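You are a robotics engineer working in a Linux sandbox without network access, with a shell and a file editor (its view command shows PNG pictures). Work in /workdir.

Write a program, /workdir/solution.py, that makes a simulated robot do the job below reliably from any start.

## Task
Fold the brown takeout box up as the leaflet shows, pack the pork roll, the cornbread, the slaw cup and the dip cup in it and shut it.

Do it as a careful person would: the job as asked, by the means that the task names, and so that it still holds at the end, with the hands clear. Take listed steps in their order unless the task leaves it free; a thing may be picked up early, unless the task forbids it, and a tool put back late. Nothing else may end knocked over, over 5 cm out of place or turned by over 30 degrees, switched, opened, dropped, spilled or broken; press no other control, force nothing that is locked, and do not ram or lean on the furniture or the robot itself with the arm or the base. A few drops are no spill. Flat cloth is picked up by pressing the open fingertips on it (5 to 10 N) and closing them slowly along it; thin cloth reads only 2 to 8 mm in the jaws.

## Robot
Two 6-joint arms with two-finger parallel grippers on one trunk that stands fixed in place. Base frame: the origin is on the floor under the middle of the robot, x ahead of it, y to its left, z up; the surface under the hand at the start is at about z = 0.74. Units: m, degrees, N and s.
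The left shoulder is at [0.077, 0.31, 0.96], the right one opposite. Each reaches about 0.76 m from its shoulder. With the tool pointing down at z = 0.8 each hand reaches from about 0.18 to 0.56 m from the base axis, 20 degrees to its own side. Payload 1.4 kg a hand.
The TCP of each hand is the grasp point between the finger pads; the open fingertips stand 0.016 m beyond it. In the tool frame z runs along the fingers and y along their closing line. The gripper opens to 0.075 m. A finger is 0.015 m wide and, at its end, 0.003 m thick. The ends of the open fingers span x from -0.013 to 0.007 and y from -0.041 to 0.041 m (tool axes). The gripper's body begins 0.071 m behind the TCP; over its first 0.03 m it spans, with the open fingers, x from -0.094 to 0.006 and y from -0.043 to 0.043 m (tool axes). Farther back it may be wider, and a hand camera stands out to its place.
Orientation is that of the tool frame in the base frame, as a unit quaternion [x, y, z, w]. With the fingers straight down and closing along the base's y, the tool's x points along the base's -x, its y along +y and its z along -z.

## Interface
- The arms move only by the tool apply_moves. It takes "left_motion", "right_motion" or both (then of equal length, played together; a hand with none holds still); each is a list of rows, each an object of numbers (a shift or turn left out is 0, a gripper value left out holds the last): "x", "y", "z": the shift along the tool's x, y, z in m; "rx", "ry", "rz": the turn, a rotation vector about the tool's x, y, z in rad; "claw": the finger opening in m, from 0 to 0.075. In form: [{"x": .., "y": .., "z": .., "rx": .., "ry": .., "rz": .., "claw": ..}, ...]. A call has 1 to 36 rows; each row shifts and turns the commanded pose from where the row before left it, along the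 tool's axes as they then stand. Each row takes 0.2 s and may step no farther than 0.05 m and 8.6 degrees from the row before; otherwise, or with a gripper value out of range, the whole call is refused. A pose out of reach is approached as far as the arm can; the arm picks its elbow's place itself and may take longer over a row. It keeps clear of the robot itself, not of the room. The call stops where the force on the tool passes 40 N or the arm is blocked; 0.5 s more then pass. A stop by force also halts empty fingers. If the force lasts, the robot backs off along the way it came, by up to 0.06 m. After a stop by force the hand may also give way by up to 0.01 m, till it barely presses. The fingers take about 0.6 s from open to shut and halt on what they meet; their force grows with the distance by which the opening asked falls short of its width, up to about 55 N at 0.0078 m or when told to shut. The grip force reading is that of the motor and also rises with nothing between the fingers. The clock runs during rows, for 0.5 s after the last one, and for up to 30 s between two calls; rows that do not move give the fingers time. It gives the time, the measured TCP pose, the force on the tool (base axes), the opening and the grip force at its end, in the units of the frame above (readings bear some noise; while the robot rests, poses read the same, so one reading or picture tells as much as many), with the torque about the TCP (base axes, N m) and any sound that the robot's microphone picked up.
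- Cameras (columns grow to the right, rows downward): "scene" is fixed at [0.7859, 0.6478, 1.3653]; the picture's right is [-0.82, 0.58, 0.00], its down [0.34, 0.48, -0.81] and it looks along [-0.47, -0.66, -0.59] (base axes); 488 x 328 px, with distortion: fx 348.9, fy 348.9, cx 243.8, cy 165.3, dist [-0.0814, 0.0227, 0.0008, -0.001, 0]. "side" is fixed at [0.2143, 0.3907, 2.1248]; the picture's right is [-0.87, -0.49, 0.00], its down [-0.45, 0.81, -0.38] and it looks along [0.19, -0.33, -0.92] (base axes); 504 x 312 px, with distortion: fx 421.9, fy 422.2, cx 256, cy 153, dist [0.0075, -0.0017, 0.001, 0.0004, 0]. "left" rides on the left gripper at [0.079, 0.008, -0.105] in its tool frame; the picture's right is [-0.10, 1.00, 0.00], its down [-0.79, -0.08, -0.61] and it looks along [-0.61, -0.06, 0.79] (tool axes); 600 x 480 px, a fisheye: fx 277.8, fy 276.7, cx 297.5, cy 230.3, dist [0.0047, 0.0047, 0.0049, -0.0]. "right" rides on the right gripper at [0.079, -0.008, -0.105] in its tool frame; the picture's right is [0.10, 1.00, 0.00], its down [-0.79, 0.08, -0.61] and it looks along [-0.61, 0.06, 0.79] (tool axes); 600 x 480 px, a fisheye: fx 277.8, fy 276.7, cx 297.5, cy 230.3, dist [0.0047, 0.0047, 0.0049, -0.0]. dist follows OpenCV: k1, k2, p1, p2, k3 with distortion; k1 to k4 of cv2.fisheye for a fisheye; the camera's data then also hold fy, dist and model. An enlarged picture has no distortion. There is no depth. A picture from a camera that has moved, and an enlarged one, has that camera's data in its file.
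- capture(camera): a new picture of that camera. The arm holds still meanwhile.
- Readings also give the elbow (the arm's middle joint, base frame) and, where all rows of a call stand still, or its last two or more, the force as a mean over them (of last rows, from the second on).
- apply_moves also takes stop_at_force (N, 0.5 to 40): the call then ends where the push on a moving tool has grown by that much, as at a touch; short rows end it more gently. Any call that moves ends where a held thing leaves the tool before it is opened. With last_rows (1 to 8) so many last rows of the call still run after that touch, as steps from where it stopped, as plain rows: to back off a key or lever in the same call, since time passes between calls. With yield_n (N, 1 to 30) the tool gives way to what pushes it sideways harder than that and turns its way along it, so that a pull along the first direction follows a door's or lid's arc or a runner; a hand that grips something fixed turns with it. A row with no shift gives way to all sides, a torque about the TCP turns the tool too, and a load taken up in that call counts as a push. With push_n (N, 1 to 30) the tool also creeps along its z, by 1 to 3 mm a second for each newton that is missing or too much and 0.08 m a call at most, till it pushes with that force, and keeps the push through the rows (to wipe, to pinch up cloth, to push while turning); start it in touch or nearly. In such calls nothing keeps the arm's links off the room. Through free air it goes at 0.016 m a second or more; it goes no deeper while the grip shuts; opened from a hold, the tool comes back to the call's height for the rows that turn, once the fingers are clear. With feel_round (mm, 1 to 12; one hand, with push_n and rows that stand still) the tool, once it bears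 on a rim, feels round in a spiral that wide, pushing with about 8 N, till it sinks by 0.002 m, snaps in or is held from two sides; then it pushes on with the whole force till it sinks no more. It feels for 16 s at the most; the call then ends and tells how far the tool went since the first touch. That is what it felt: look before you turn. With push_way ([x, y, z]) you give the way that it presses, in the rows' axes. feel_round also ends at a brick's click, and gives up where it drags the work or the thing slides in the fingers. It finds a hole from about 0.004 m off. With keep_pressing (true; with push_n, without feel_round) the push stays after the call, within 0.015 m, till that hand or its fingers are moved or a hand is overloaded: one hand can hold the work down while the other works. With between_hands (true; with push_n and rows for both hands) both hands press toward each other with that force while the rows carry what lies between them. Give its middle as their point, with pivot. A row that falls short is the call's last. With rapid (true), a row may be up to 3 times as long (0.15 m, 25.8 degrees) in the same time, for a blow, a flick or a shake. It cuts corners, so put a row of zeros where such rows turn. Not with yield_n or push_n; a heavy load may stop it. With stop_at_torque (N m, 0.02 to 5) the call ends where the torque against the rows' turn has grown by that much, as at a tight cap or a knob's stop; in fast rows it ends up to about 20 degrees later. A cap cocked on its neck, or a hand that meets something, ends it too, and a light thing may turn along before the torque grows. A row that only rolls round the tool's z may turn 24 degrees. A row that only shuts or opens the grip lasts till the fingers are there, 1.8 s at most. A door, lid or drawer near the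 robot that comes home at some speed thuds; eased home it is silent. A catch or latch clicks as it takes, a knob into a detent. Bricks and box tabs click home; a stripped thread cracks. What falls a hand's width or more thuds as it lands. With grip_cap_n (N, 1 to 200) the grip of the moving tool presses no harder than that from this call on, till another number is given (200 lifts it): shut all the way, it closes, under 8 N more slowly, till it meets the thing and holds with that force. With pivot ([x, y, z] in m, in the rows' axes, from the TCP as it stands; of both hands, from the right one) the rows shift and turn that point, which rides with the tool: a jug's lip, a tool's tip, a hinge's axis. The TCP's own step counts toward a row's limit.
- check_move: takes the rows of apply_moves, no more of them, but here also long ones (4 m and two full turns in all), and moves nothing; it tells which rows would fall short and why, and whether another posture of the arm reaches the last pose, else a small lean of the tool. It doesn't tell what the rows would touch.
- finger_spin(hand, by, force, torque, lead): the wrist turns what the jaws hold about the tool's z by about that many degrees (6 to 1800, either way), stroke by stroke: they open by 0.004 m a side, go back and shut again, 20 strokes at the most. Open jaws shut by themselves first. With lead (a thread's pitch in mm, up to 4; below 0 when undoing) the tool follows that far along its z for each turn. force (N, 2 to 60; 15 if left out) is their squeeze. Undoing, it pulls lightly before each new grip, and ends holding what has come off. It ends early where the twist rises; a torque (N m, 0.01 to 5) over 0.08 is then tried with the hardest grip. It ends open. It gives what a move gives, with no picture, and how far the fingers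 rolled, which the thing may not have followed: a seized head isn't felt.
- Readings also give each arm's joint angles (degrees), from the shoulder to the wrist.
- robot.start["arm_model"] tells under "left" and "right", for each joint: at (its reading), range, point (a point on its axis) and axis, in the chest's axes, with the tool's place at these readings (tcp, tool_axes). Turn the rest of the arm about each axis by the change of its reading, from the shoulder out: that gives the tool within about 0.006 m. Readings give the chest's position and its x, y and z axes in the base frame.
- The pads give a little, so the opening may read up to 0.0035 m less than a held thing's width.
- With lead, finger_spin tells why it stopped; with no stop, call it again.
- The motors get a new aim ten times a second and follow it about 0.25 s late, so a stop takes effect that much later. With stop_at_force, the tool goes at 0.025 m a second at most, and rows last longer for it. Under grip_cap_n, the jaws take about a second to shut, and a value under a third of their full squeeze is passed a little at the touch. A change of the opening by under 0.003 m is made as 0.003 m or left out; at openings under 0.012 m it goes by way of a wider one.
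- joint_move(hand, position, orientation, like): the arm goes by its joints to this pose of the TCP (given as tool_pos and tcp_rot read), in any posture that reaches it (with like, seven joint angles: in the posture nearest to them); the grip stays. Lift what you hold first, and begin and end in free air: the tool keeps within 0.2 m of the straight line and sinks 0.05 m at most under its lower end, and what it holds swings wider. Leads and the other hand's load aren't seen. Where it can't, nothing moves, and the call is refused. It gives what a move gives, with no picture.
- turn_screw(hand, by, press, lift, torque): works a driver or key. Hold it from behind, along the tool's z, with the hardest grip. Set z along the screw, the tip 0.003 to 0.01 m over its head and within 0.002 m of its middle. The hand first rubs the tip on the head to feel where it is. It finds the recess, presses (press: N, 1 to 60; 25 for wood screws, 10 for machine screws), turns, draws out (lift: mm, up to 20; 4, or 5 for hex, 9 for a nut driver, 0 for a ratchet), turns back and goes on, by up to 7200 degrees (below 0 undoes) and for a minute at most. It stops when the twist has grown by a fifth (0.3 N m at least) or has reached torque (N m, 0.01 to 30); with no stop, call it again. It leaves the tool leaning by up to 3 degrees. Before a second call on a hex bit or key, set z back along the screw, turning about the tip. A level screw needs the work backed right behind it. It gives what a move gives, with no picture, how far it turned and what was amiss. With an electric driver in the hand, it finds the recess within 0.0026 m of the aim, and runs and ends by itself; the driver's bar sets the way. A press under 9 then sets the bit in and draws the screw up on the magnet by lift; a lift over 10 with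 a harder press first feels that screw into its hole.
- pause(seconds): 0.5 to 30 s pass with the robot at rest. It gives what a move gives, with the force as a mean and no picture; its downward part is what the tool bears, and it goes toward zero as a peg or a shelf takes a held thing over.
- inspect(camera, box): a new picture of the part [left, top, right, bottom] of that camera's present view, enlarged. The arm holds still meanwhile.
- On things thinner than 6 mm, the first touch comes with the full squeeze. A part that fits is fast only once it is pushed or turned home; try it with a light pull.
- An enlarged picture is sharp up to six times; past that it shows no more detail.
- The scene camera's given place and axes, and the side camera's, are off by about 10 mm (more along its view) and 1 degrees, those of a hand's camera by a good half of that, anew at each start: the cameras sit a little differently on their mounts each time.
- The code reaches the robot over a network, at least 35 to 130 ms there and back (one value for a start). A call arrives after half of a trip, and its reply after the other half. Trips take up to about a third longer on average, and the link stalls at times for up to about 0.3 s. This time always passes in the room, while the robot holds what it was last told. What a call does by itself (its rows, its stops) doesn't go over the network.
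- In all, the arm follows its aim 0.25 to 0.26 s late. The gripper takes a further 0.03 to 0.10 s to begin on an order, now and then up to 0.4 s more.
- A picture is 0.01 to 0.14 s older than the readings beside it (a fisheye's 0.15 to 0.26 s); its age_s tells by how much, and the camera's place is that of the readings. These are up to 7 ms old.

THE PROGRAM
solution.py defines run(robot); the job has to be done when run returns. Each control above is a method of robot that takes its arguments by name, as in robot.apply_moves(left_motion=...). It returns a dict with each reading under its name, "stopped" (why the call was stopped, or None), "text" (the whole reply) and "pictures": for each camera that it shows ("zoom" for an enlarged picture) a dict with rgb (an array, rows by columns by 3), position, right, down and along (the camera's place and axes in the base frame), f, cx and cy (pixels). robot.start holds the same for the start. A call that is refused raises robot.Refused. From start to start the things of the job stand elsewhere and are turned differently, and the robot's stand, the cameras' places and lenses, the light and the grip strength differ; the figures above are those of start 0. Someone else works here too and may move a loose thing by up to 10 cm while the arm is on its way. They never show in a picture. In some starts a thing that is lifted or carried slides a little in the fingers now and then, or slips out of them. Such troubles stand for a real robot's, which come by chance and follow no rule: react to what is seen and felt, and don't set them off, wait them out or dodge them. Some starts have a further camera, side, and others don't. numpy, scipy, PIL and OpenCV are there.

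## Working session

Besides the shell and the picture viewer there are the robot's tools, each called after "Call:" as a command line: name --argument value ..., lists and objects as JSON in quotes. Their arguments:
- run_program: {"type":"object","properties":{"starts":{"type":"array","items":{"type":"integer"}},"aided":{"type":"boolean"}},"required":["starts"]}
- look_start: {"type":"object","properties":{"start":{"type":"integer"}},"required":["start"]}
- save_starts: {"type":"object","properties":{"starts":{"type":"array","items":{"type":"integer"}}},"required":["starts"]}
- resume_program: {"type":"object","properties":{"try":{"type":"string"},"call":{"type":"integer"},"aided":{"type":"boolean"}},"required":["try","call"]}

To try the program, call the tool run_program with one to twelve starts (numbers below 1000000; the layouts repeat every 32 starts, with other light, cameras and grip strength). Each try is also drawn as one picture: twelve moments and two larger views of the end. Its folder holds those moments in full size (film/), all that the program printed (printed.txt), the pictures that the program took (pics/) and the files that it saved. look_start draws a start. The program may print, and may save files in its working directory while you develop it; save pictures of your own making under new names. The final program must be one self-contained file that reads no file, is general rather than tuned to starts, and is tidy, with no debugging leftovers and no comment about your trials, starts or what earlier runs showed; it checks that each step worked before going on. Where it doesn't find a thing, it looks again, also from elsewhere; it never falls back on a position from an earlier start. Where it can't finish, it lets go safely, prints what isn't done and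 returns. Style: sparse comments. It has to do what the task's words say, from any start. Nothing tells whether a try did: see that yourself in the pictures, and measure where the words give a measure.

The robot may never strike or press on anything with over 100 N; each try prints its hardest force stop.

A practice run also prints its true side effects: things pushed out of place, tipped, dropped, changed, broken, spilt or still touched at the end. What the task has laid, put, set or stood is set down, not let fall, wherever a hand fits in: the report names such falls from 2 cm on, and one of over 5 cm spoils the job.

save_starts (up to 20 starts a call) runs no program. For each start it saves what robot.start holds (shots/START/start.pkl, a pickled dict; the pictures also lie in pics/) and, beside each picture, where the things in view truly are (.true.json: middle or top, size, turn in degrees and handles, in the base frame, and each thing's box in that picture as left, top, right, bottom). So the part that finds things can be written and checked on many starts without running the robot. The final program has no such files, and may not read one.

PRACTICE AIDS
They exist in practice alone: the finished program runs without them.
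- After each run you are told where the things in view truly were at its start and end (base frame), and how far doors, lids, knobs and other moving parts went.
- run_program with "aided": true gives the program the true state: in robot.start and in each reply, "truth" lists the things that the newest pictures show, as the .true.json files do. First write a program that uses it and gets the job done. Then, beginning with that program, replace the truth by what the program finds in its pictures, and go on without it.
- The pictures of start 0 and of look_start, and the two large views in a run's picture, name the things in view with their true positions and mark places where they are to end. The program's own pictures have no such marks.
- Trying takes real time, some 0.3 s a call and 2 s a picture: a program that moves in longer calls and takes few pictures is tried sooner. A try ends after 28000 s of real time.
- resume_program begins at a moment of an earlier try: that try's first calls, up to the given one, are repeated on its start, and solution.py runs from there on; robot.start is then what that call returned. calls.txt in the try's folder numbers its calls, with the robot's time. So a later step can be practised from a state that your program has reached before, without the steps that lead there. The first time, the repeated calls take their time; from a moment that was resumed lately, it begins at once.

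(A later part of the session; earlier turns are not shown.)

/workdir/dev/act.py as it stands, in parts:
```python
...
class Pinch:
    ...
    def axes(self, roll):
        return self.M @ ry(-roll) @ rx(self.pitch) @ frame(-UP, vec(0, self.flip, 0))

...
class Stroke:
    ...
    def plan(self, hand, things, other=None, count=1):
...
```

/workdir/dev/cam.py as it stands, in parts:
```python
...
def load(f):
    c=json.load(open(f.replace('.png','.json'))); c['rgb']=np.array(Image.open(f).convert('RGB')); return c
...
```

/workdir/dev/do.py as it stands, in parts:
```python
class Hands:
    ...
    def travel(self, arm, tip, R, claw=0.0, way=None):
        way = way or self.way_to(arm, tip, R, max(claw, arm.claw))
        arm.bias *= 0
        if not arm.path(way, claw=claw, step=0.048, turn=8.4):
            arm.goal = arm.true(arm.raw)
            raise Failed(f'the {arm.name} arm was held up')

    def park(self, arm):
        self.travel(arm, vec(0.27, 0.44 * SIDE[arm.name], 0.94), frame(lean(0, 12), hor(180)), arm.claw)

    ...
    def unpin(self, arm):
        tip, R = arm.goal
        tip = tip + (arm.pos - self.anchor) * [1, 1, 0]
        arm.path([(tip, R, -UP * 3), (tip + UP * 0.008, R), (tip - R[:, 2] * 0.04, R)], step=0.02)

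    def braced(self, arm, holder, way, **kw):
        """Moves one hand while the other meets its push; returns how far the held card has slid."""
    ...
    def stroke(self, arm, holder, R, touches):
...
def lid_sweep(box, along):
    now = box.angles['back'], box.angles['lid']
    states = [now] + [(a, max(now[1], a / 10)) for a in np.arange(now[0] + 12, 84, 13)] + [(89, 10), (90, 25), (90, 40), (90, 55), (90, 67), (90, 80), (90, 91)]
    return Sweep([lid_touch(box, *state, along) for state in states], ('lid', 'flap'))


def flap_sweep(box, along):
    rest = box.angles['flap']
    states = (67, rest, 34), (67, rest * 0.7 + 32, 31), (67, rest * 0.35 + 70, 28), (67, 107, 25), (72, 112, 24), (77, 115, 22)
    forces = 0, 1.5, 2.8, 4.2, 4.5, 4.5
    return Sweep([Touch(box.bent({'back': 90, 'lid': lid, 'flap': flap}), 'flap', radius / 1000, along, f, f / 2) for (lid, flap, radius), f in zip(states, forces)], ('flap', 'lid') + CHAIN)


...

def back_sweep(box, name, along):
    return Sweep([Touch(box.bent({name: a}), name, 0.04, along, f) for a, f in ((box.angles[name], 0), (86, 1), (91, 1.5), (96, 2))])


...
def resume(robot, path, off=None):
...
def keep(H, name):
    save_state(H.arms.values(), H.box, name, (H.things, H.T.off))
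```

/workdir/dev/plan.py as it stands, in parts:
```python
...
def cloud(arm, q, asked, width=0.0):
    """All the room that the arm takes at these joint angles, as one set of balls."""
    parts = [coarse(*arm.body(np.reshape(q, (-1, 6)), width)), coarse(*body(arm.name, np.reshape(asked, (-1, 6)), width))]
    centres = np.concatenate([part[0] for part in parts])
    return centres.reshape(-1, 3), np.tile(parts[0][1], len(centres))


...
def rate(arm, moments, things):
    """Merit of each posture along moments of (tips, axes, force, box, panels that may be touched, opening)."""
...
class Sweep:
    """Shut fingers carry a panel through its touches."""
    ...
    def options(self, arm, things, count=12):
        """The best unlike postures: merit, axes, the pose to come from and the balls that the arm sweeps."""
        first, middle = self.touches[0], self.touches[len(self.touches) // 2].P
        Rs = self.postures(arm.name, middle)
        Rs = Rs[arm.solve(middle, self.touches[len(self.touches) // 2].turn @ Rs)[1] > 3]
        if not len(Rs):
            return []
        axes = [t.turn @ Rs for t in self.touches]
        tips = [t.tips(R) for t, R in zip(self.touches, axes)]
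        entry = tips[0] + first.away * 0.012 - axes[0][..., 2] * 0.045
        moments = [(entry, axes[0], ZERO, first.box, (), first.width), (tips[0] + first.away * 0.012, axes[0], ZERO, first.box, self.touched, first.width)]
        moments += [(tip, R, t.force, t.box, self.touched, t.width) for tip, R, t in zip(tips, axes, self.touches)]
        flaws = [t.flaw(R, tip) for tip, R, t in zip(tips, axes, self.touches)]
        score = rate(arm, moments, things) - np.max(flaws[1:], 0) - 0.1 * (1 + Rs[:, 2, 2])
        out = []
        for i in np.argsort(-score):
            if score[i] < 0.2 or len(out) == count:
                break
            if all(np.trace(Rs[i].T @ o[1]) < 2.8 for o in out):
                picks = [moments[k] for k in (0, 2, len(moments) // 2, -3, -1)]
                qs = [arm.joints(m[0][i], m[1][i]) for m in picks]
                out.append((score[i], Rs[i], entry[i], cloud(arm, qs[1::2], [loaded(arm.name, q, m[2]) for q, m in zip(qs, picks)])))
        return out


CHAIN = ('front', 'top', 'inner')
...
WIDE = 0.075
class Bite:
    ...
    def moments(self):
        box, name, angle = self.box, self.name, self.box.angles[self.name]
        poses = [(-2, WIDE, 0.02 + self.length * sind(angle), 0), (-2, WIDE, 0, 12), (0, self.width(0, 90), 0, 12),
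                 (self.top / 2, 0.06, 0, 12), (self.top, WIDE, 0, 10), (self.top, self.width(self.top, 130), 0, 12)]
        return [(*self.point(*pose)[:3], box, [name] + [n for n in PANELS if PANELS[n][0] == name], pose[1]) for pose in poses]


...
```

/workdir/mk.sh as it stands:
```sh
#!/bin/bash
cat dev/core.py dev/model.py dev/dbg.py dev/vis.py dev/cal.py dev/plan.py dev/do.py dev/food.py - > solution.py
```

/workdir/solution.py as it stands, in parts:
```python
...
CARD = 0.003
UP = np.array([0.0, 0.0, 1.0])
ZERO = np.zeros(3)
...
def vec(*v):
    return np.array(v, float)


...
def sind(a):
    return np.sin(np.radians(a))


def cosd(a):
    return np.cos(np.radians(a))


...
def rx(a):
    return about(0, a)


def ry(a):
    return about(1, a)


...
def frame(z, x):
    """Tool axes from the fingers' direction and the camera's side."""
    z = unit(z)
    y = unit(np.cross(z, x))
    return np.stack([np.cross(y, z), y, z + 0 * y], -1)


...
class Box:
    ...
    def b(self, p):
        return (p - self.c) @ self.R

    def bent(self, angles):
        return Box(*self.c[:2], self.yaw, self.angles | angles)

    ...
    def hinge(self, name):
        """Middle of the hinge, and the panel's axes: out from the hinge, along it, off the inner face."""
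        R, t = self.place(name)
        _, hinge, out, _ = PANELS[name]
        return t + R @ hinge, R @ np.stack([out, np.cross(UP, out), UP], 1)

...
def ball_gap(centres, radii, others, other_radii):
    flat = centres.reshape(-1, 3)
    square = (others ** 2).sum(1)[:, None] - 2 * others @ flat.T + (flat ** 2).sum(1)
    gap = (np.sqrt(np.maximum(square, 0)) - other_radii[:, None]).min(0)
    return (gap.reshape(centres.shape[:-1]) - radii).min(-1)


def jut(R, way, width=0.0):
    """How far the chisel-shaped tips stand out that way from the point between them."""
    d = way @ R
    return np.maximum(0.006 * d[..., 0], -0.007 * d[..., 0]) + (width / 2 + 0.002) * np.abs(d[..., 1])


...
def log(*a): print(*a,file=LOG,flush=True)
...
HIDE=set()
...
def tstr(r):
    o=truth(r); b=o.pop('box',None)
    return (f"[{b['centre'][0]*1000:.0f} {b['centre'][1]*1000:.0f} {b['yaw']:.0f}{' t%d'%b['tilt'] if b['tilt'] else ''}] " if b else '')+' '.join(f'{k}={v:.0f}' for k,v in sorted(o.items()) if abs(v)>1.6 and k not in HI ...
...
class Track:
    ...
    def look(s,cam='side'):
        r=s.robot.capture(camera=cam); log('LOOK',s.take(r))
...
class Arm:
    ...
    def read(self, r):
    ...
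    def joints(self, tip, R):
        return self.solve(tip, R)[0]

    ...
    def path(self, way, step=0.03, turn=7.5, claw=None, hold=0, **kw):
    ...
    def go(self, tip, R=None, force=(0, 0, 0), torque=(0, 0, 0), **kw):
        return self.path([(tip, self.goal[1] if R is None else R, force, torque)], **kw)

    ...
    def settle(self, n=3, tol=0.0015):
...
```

View /workdir/m.png

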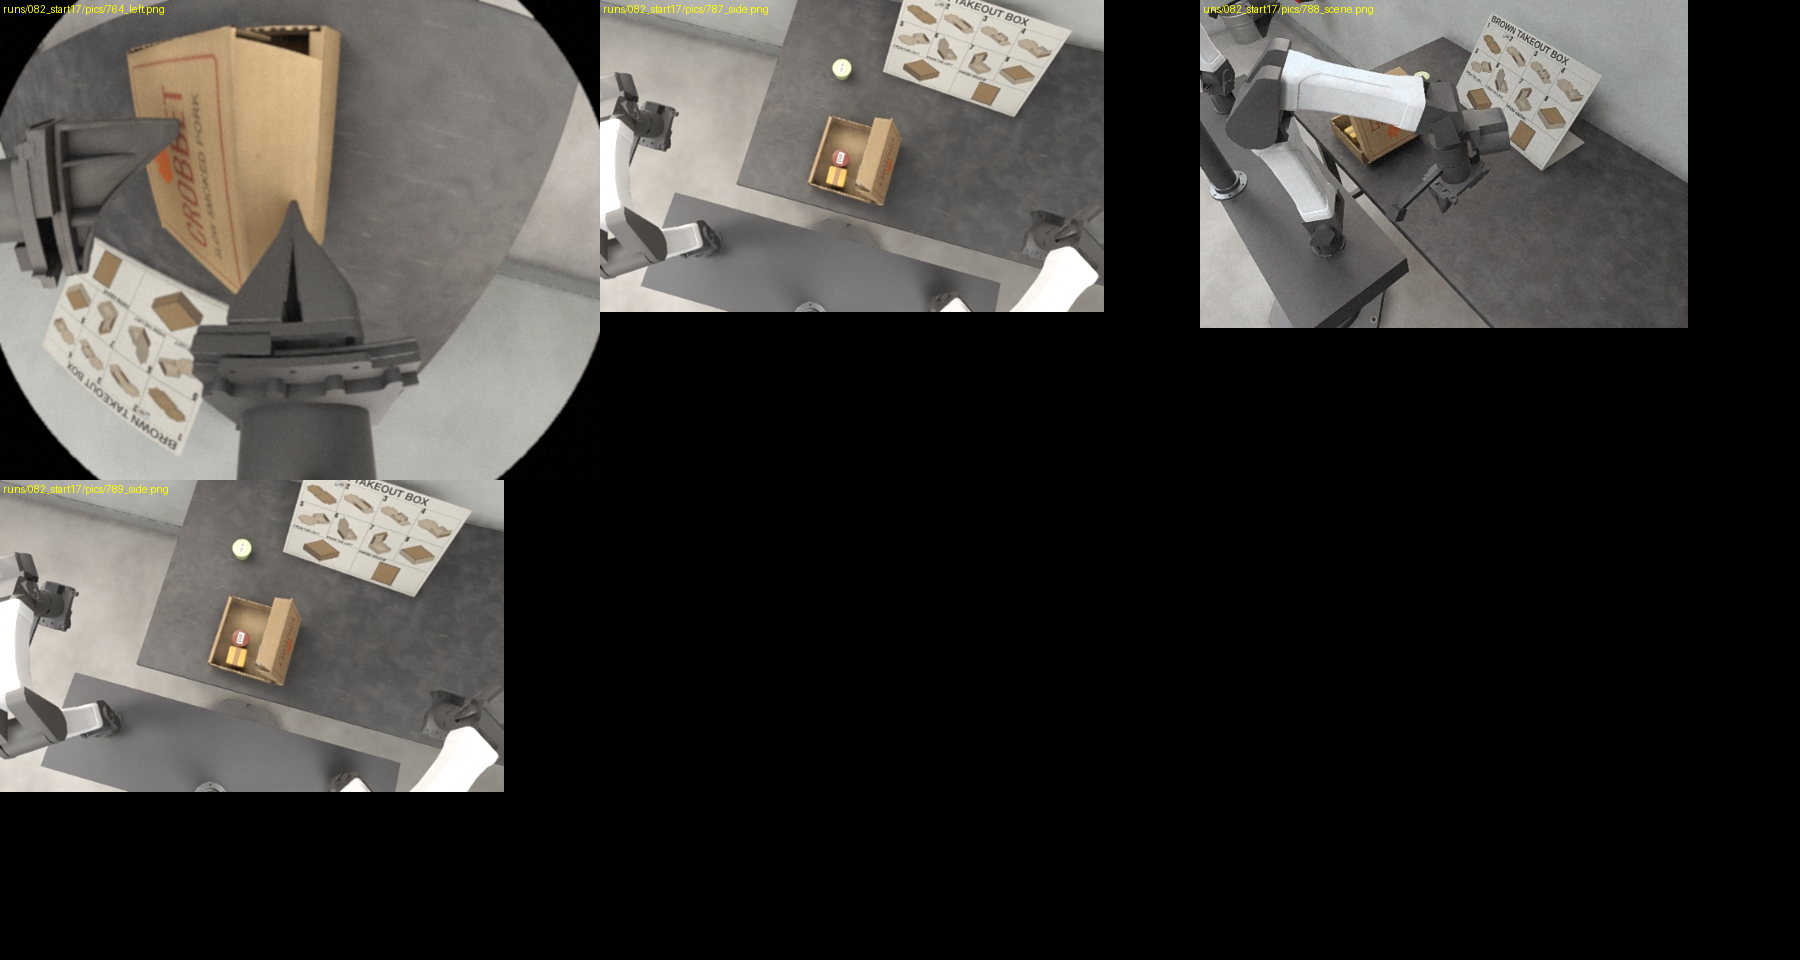

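```bash
cd /workdir
python3 - <<'E'
s=open('dev/do.py').read()
a=s.index('def flap_sweep'); b=s.index('def back_sweep')
s=s[:a]+'''class Cage:
    """One of the open fingers on the lid, that far behind its front edge, and the other before the flap."""

    def __init__(self, box, along, behind, slant, width, push=0.0, press=0.0):
        O, M = box.bent({'flap': 0}).hinge('flap')
        self.box, self.name, self.width, self.thrust = box, 'flap', width, 0
        self.P = O + M @ vec(sind(slant) * width / 2 - behind, along, cosd(slant) * width / 2 - CARD / 2)
        self.away, self.force, self.inward = -M[:, 2], M @ vec(-push, 0, press), -M[:, 0]
        self.turn = M @ ry(slant - 90)

    def tips(self, Rs):
        return self.P - self.turn[:, 2] * jut(Rs, self.turn[:, 2])[..., None]

    def flaw(self, Rs, tips):
        return 0 * tips[:, 0]


class Tuck(Sweep):
    def __init__(self, box, along):
        rest, width = box.angles['flap'], 0.054

        def cage(back, lid, flap, spare, push, press=0.0):
            slant = np.degrees(np.arccos((0.029 * sind(flap) + CARD / 2) / width))
            behind = width * sind(slant) - 0.029 * cosd(flap) - CARD / 2 - spare
            return Cage(box.bent({'back': back, 'lid': lid + 90 - back, 'flap': flap}), along, behind, slant, width, push, press)

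        touches = [cage(90, 67, rest, 0.005, 0), cage(86, 67, rest, 0.001, 0, 0.3)]
        touches += [cage(86, 67, rest + (108 - rest) * f, 0, 4 * f) for f in (0.35, 0.7, 1)] + [cage(86, lid, 108, 0, 4, 0.5) for lid in (72, 78)]
        touches += [Cage(box.bent({'back': 88, 'lid': lid + 2, 'flap': 93}), along, 0.045, lid + 5, WIDE, 0, press) for lid, press in ((79, 1), (84, 3), (91, 7))]
        super().__init__(touches, ('flap', 'lid') + CHAIN)

    def postures(self, hand, middle):
        pitch, flip = (a.ravel() for a in np.meshgrid(np.arange(-40, 41, 8.0), (1, -1)))
        return rx(pitch) @ frame(UP, np.multiply.outer(flip, vec(0, 1, 0)))


class Stop(Touch):
    """Shut fingers pressed on the table against the foot of the back wall."""

    def __init__(self, box, along, force):
        super().__init__(box.bent({'back': 86, 'lid': 71}), 'back', 0.003, along, 0)
        self.force = force

    def flaw(self, Rs, tips):
        return 6 * np.abs((tips - self.P) @ self.away)


def plan_shut(H):
    plans, box = [], H.box
    for arm in H.arms.values():
        presses = [(*o, s) for s in [lid_sweep(box, a) for a in (-0.05, 0, 0.05)] for o in s.options(arm, H.things, 8)]
        tucks = [(*o, s) for s in [Tuck(box, a) for a in (-0.04, 0, 0.04)] for o in s.options(arm.other, H.things, 6)] if presses else []
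        stops = [(*o, s) for s in [Sweep([Stop(box, a, f) for f in (ZERO, -UP * 8, -UP * 8 - box.R[:, 1] * 3)], ('back', 'near back ear', 'far back ear')) for a in (-0.03, 0, 0.03)] for o in s.options(arm, H.things, 6)] if tucks else []
        ends = []
        for press in presses:
            t = press[4].touches[-1]
            q = arm.joints(t.tips(press[1]), press[1])
            ends.append(cloud(arm, q, q))
        for tuck in tucks if stops else []:
            def best(options, clouds):
                apart = [ball_gap(*c, *tuck[3]) for c in clouds]
                scores = [o[0] + min(0, a / 0.045 - 1) * 1.2 for o, a in zip(options, apart)]
                i = np.argmax(scores)
                return scores[i], options[i], apart[i]
            (s1, press, a1), (s2, stop, a2) = best(presses, ends), best(stops, [o[3] for o in stops])
            plans.append((min(tuck[0], s1, s2) + 0.1 * (tuck[0] + s1 + s2 - 3), (tuck[0], s1, s2, a1, a2), arm, press, tuck, stop))
    return max(plans, key=lambda p: p[0])


def shut(H):
    box = H.box
    total, info, arm, press, tuck, stop = plan_shut(H)
    other, R, Q, S = arm.other, press[1], tuck[1], stop[1]
    touches = tuck[4].touches
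    log('SHUT %.2f' % total, np.array(info) * 100, arm.name, R[:, 2] @ box.R, (touches[0].turn @ Q)[:, 2] @ box.R, S[:, 2] @ box.R)
    H.travel(arm, press[2], press[4].touches[0].turn @ R)
    H.stroke(arm, None, R, press[4].touches)
    box.angles.update(back=90, lid=67)
    first = touches[0]
    H.travel(other, tuck[2], first.turn @ Q, first.width)
    other.go(first.tips(first.turn @ Q) + first.away * 0.012)
    other.settle(2)
    H.robot.capture(camera=other.name)
    other.go(touches[1].tips(touches[1].turn @ Q), touches[1].turn @ Q)
    other.settle(1)
    log('caged', tstr(other.last))
    arm.path([(arm.pos + first.away * 0.015, R), (arm.pos + first.away * 0.02 - R[:, 2] * 0.03, R)])
    log('left', tstr(arm.last))
    box.angles.update(back=86, lid=71)
    foot = stop[4].touches[0]
    tip = foot.tips(S)
    H.travel(arm, stop[2], S)
    arm.go(tip + foot.away * 0.01 + UP * 0.004)
    arm.settle(2)
    arm.path([(tip - foot.away * 0.001 + UP * 0.003, S, ZERO, ZERO, None, 2)])
    arm.settle(1)
    arm.load = 8
    arm.path([(tip - foot.away * 0.001 - UP * 0.003, S, ZERO, ZERO, None, 2), (tip - foot.away * 0.001, S, -UP * 8, ZERO, None, 2)])
    H.anchor, H.counter = arm.pos, ZERO
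    log('stop', (arm.pos - tip) @ box.R * 1000, tstr(arm.last))
    drift = ZERO
    for t in touches[2:]:
        tip = t.tips(t.turn @ Q)
        for _ in range(4):
            slid = H.braced(other, arm, [(tip + drift, t.turn @ Q, t.force, ZERO, t.width, 2)])
            error = tip - other.pos
            drift = np.clip(drift + 0.7 * error, -0.025, 0.025)
            log('  tuck %.0f %.0f' % (t.box.angles['lid'], t.box.angles['flap']), 'err', -error @ box.R * 1000, other.push @ box.R, 'pin', slid @ box.R * 1000, tstr(arm.last))
            if error @ t.inward < 0.002 and abs(error @ t.away) < 0.003:
                break
    log(tstr(H.robot.pause(seconds=5)))
    tip = other.pos
    for z in (0.004, 0.012, 0.03, 0.06):
        other.go(tip + UP * z); log('up', z, tstr(other.last))
    box.angles.update(back=90, lid=88, flap=90)
    H.unpin(arm); H.park(arm); H.park(other)
    for _ in range(4):
        log(tstr(H.robot.pause(seconds=8)))
    H.T.look()


'''+s[b:]
s=s.replace("(90, 55), (90, 67), (90, 80), (90, 91)]","(90, 55), (90, 67)]")
open('dev/do.py','w').write(s)
s=open('dev/plan.py').read()
s=s.replace("        score = rate(arm, moments, things) - np.max(flaws[1:], 0) - 0.1 * (1 + Rs[:, 2, 2])","        score = rate(arm, moments, things) - np.max(flaws[1:], 0) - 0.1 * (1 + axes[0][:, 2, 2])")
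s=s.replace("picks = [moments[k] for k in (0, 2, len(moments) // 2, -3, -1)]","picks = [moments[k] for k in (0, 2, len(moments) // 2, -3, -1)]")
open('dev/plan.py','w').write(s)
E
./mk.sh <<'E'
def run(robot):
    H,L,R,B=resume(robot,'/workdir/runs/081_start17/s11.pkl'); HIDE.update(('lbe','rbe','rs','rfe','lfe','ls','top','iw','fw'))
    try:
        shut(H)
    except (Failed,AssertionError,ValueError) as e:
        log('FAIL',e); keep(H,'s_fail')
    robot.capture(camera='scene'); robot.capture(camera='side')
E
cat > t.py <<'E'
from solution import *
class Rb:
    start=pickle.load(open('shots/17/start.pkl','rb'))
rb=Rb(); rb.start['truth']=[]
H,L,R,B=resume(rb,'/workdir/runs/081_start17/s11.pkl')
np.set_printoptions(precision=2)
t0=time.time()
total, info, arm, press, tuck, stop = plan_shut(H)
print(total,info,arm.name,press[1][:,2]@B.R,stop[1][:,2]@B.R,B.b(stop[4].touches[0].tips(stop[1]))*1000,time.time()-t0)
for t in tuck[4].touches:
    Q=t.turn@tuck[1]; p=t.tips(Q); d=Q[:,1]*t.width/2
    print(t.box.angles['lid'],t.box.angles['flap'],B.b(p+d)*1000,B.b(p-d)*1000,Q[:,2]@B.R,t.force@B.R)
E
python3 t.py
```

```text
0.4081369641860031 (np.float64(0.998958888887149), np.float64(0.4659676734229773), np.float64(0.956766345320132), np.float32(0.03213367), np.float32(0.12603946)) right [-0.24 -0.6  -0.77] [ 0.07 -0.64 -0.77] [30.   95.32  4.49] 1.7944841384887695
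67 66.2 [-40.   -94.48 104.65] [-40.   -41.04 112.42] [-0.    0.14 -0.99] [0. 0. 0.]
71 66.2 [-40.   -87.11 102.95] [-40.   -33.67 110.73] [ 0.    0.14 -0.99] [ 0.   -0.12 -0.28]
71 80.83 [-40.   -80.49  97.87] [-40.   -27.46 108.09] [-0.    0.19 -0.98] [ 0.    1.29 -0.55]
71 95.46 [-40.   -73.79  94.76] [-40.   -20.82 105.27] [ 0.    0.19 -0.98] [ 0.    2.58 -1.09]
71 108.0 [-40.   -67.57  93.53] [-40.   -14.33 102.52] [ 0.    0.17 -0.99] [-0.    3.68 -1.56]
76 108 [-40.   -70.37  79.16] [-40.   -18.11  92.76] [-0.    0.25 -0.97] [-0.    3.65 -1.71]
82 108 [-40.   -72.07  61.69] [-40.   -21.51  80.67] [ 0.    0.35 -0.94] [ 0.    3.81 -1.32]
81 93 [ -40.   -106.33   86.78] [-40.   -31.62  80.24] [ 0.   -0.09 -1.  ] [ 0.   -0.19 -0.98]
86 93 [ -40.   -108.11   75.77] [-40.   -33.4   69.23] [-0.   -0.09 -1.  ] [-0.   -0.31 -2.98]
93 93 [ -40.   -108.98   60.17] [-40.   -34.26  53.64] [-0.   -0.09 -1.  ] [-0.    0.12 -7.  ]
```

```bash
cd /workdir && ls dev && wc -l dev/*.py && cat mk.sh res.sh && tail -30 solution.py
```

```text
act.py
act_old.py
cal.py
cam.py
core.py
dbg.py
do.py
food.py
front.py
lib0.py
lib1.py
model.py
plan.py
vis.py
x1.py
   340 dev/act.py
   173 dev/act_old.py
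   241 dev/cal.py
    25 dev/cam.py
   151 dev/core.py
    53 dev/dbg.py
   445 dev/do.py
    84 dev/food.py
    79 dev/front.py
    16 dev/lib0.py
    75 dev/lib1.py
   146 dev/model.py
   378 dev/plan.py
    73 dev/vis.py
    19 dev/x1.py
  2298 total
#!/bin/bash
cat dev/core.py dev/model.py dev/dbg.py dev/vis.py dev/cal.py dev/plan.py dev/do.py dev/food.py - > solution.py
#!/bin/bash
D=$(./last.sh); echo $D last call: $(tail -1 $D/calls.txt | cut -c1-30); sed 's/  */ /g' $D/log.txt; python3 mont.py m.png ${1:-4} ${2:-0.7} $(ls $D/pics/*.png | grep -v /000 | tail -n +${3:-2})
    H.travel(arm, tip + UP * high, R, min(WIDE, food.size[1] + 0.022))
    arm.go(tip + UP * 0.035)
    arm.settle(2)
    H.robot.capture(camera=arm.name)
    arm.go(tip, step=0.015)
    arm.settle(1)
    arm.grip(0, SQUEEZE[food.name], hold=1)
    say = lambda s: log('  ', s, 'w %.1f' % (arm.width * 1000), arm.last[arm.name + '_finger_force'], 'err', (arm.pos - arm.goal[0]) * 1000, arm.force, [(np.array(t['centre']) * 1000, t['yaw'], t['tilt']) for t in arm.last.get('truth', []) if t['name'] == food.name])
    say('shut')
    arm.go(tip + UP * high, step=0.02)
    say('up')
    arm.path([(tip + (end - tip) * f + UP * high, rz(turn * f) @ R) for f in np.linspace(0, 1, 7)[1:]], step=0.035)
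    arm.settle(2)
    say('over')
    H.robot.capture(camera=arm.name)
    arm.go(end + UP * 0.006, step=0.02)
    arm.settle(1)
    arm.go(end - UP * 0.003, step=0.005)
    say('down')
    arm.grip(arm.width + 0.009, hold=1)
    arm.go(end + UP * high, step=0.02)
    say('free')
    food.c, food.yaw = goal.c, food.yaw + turn
def run(robot):
    H,L,R,B=resume(robot,'/workdir/runs/081_start17/s11.pkl'); HIDE.update(('lbe','rbe','rs','rfe','lfe','ls','top','iw','fw'))
    try:
        shut(H)
    except (Failed,AssertionError,ValueError) as e:
        log('FAIL',e); keep(H,'s_fail')
    robot.capture(camera='scene'); robot.capture(camera='side')
```

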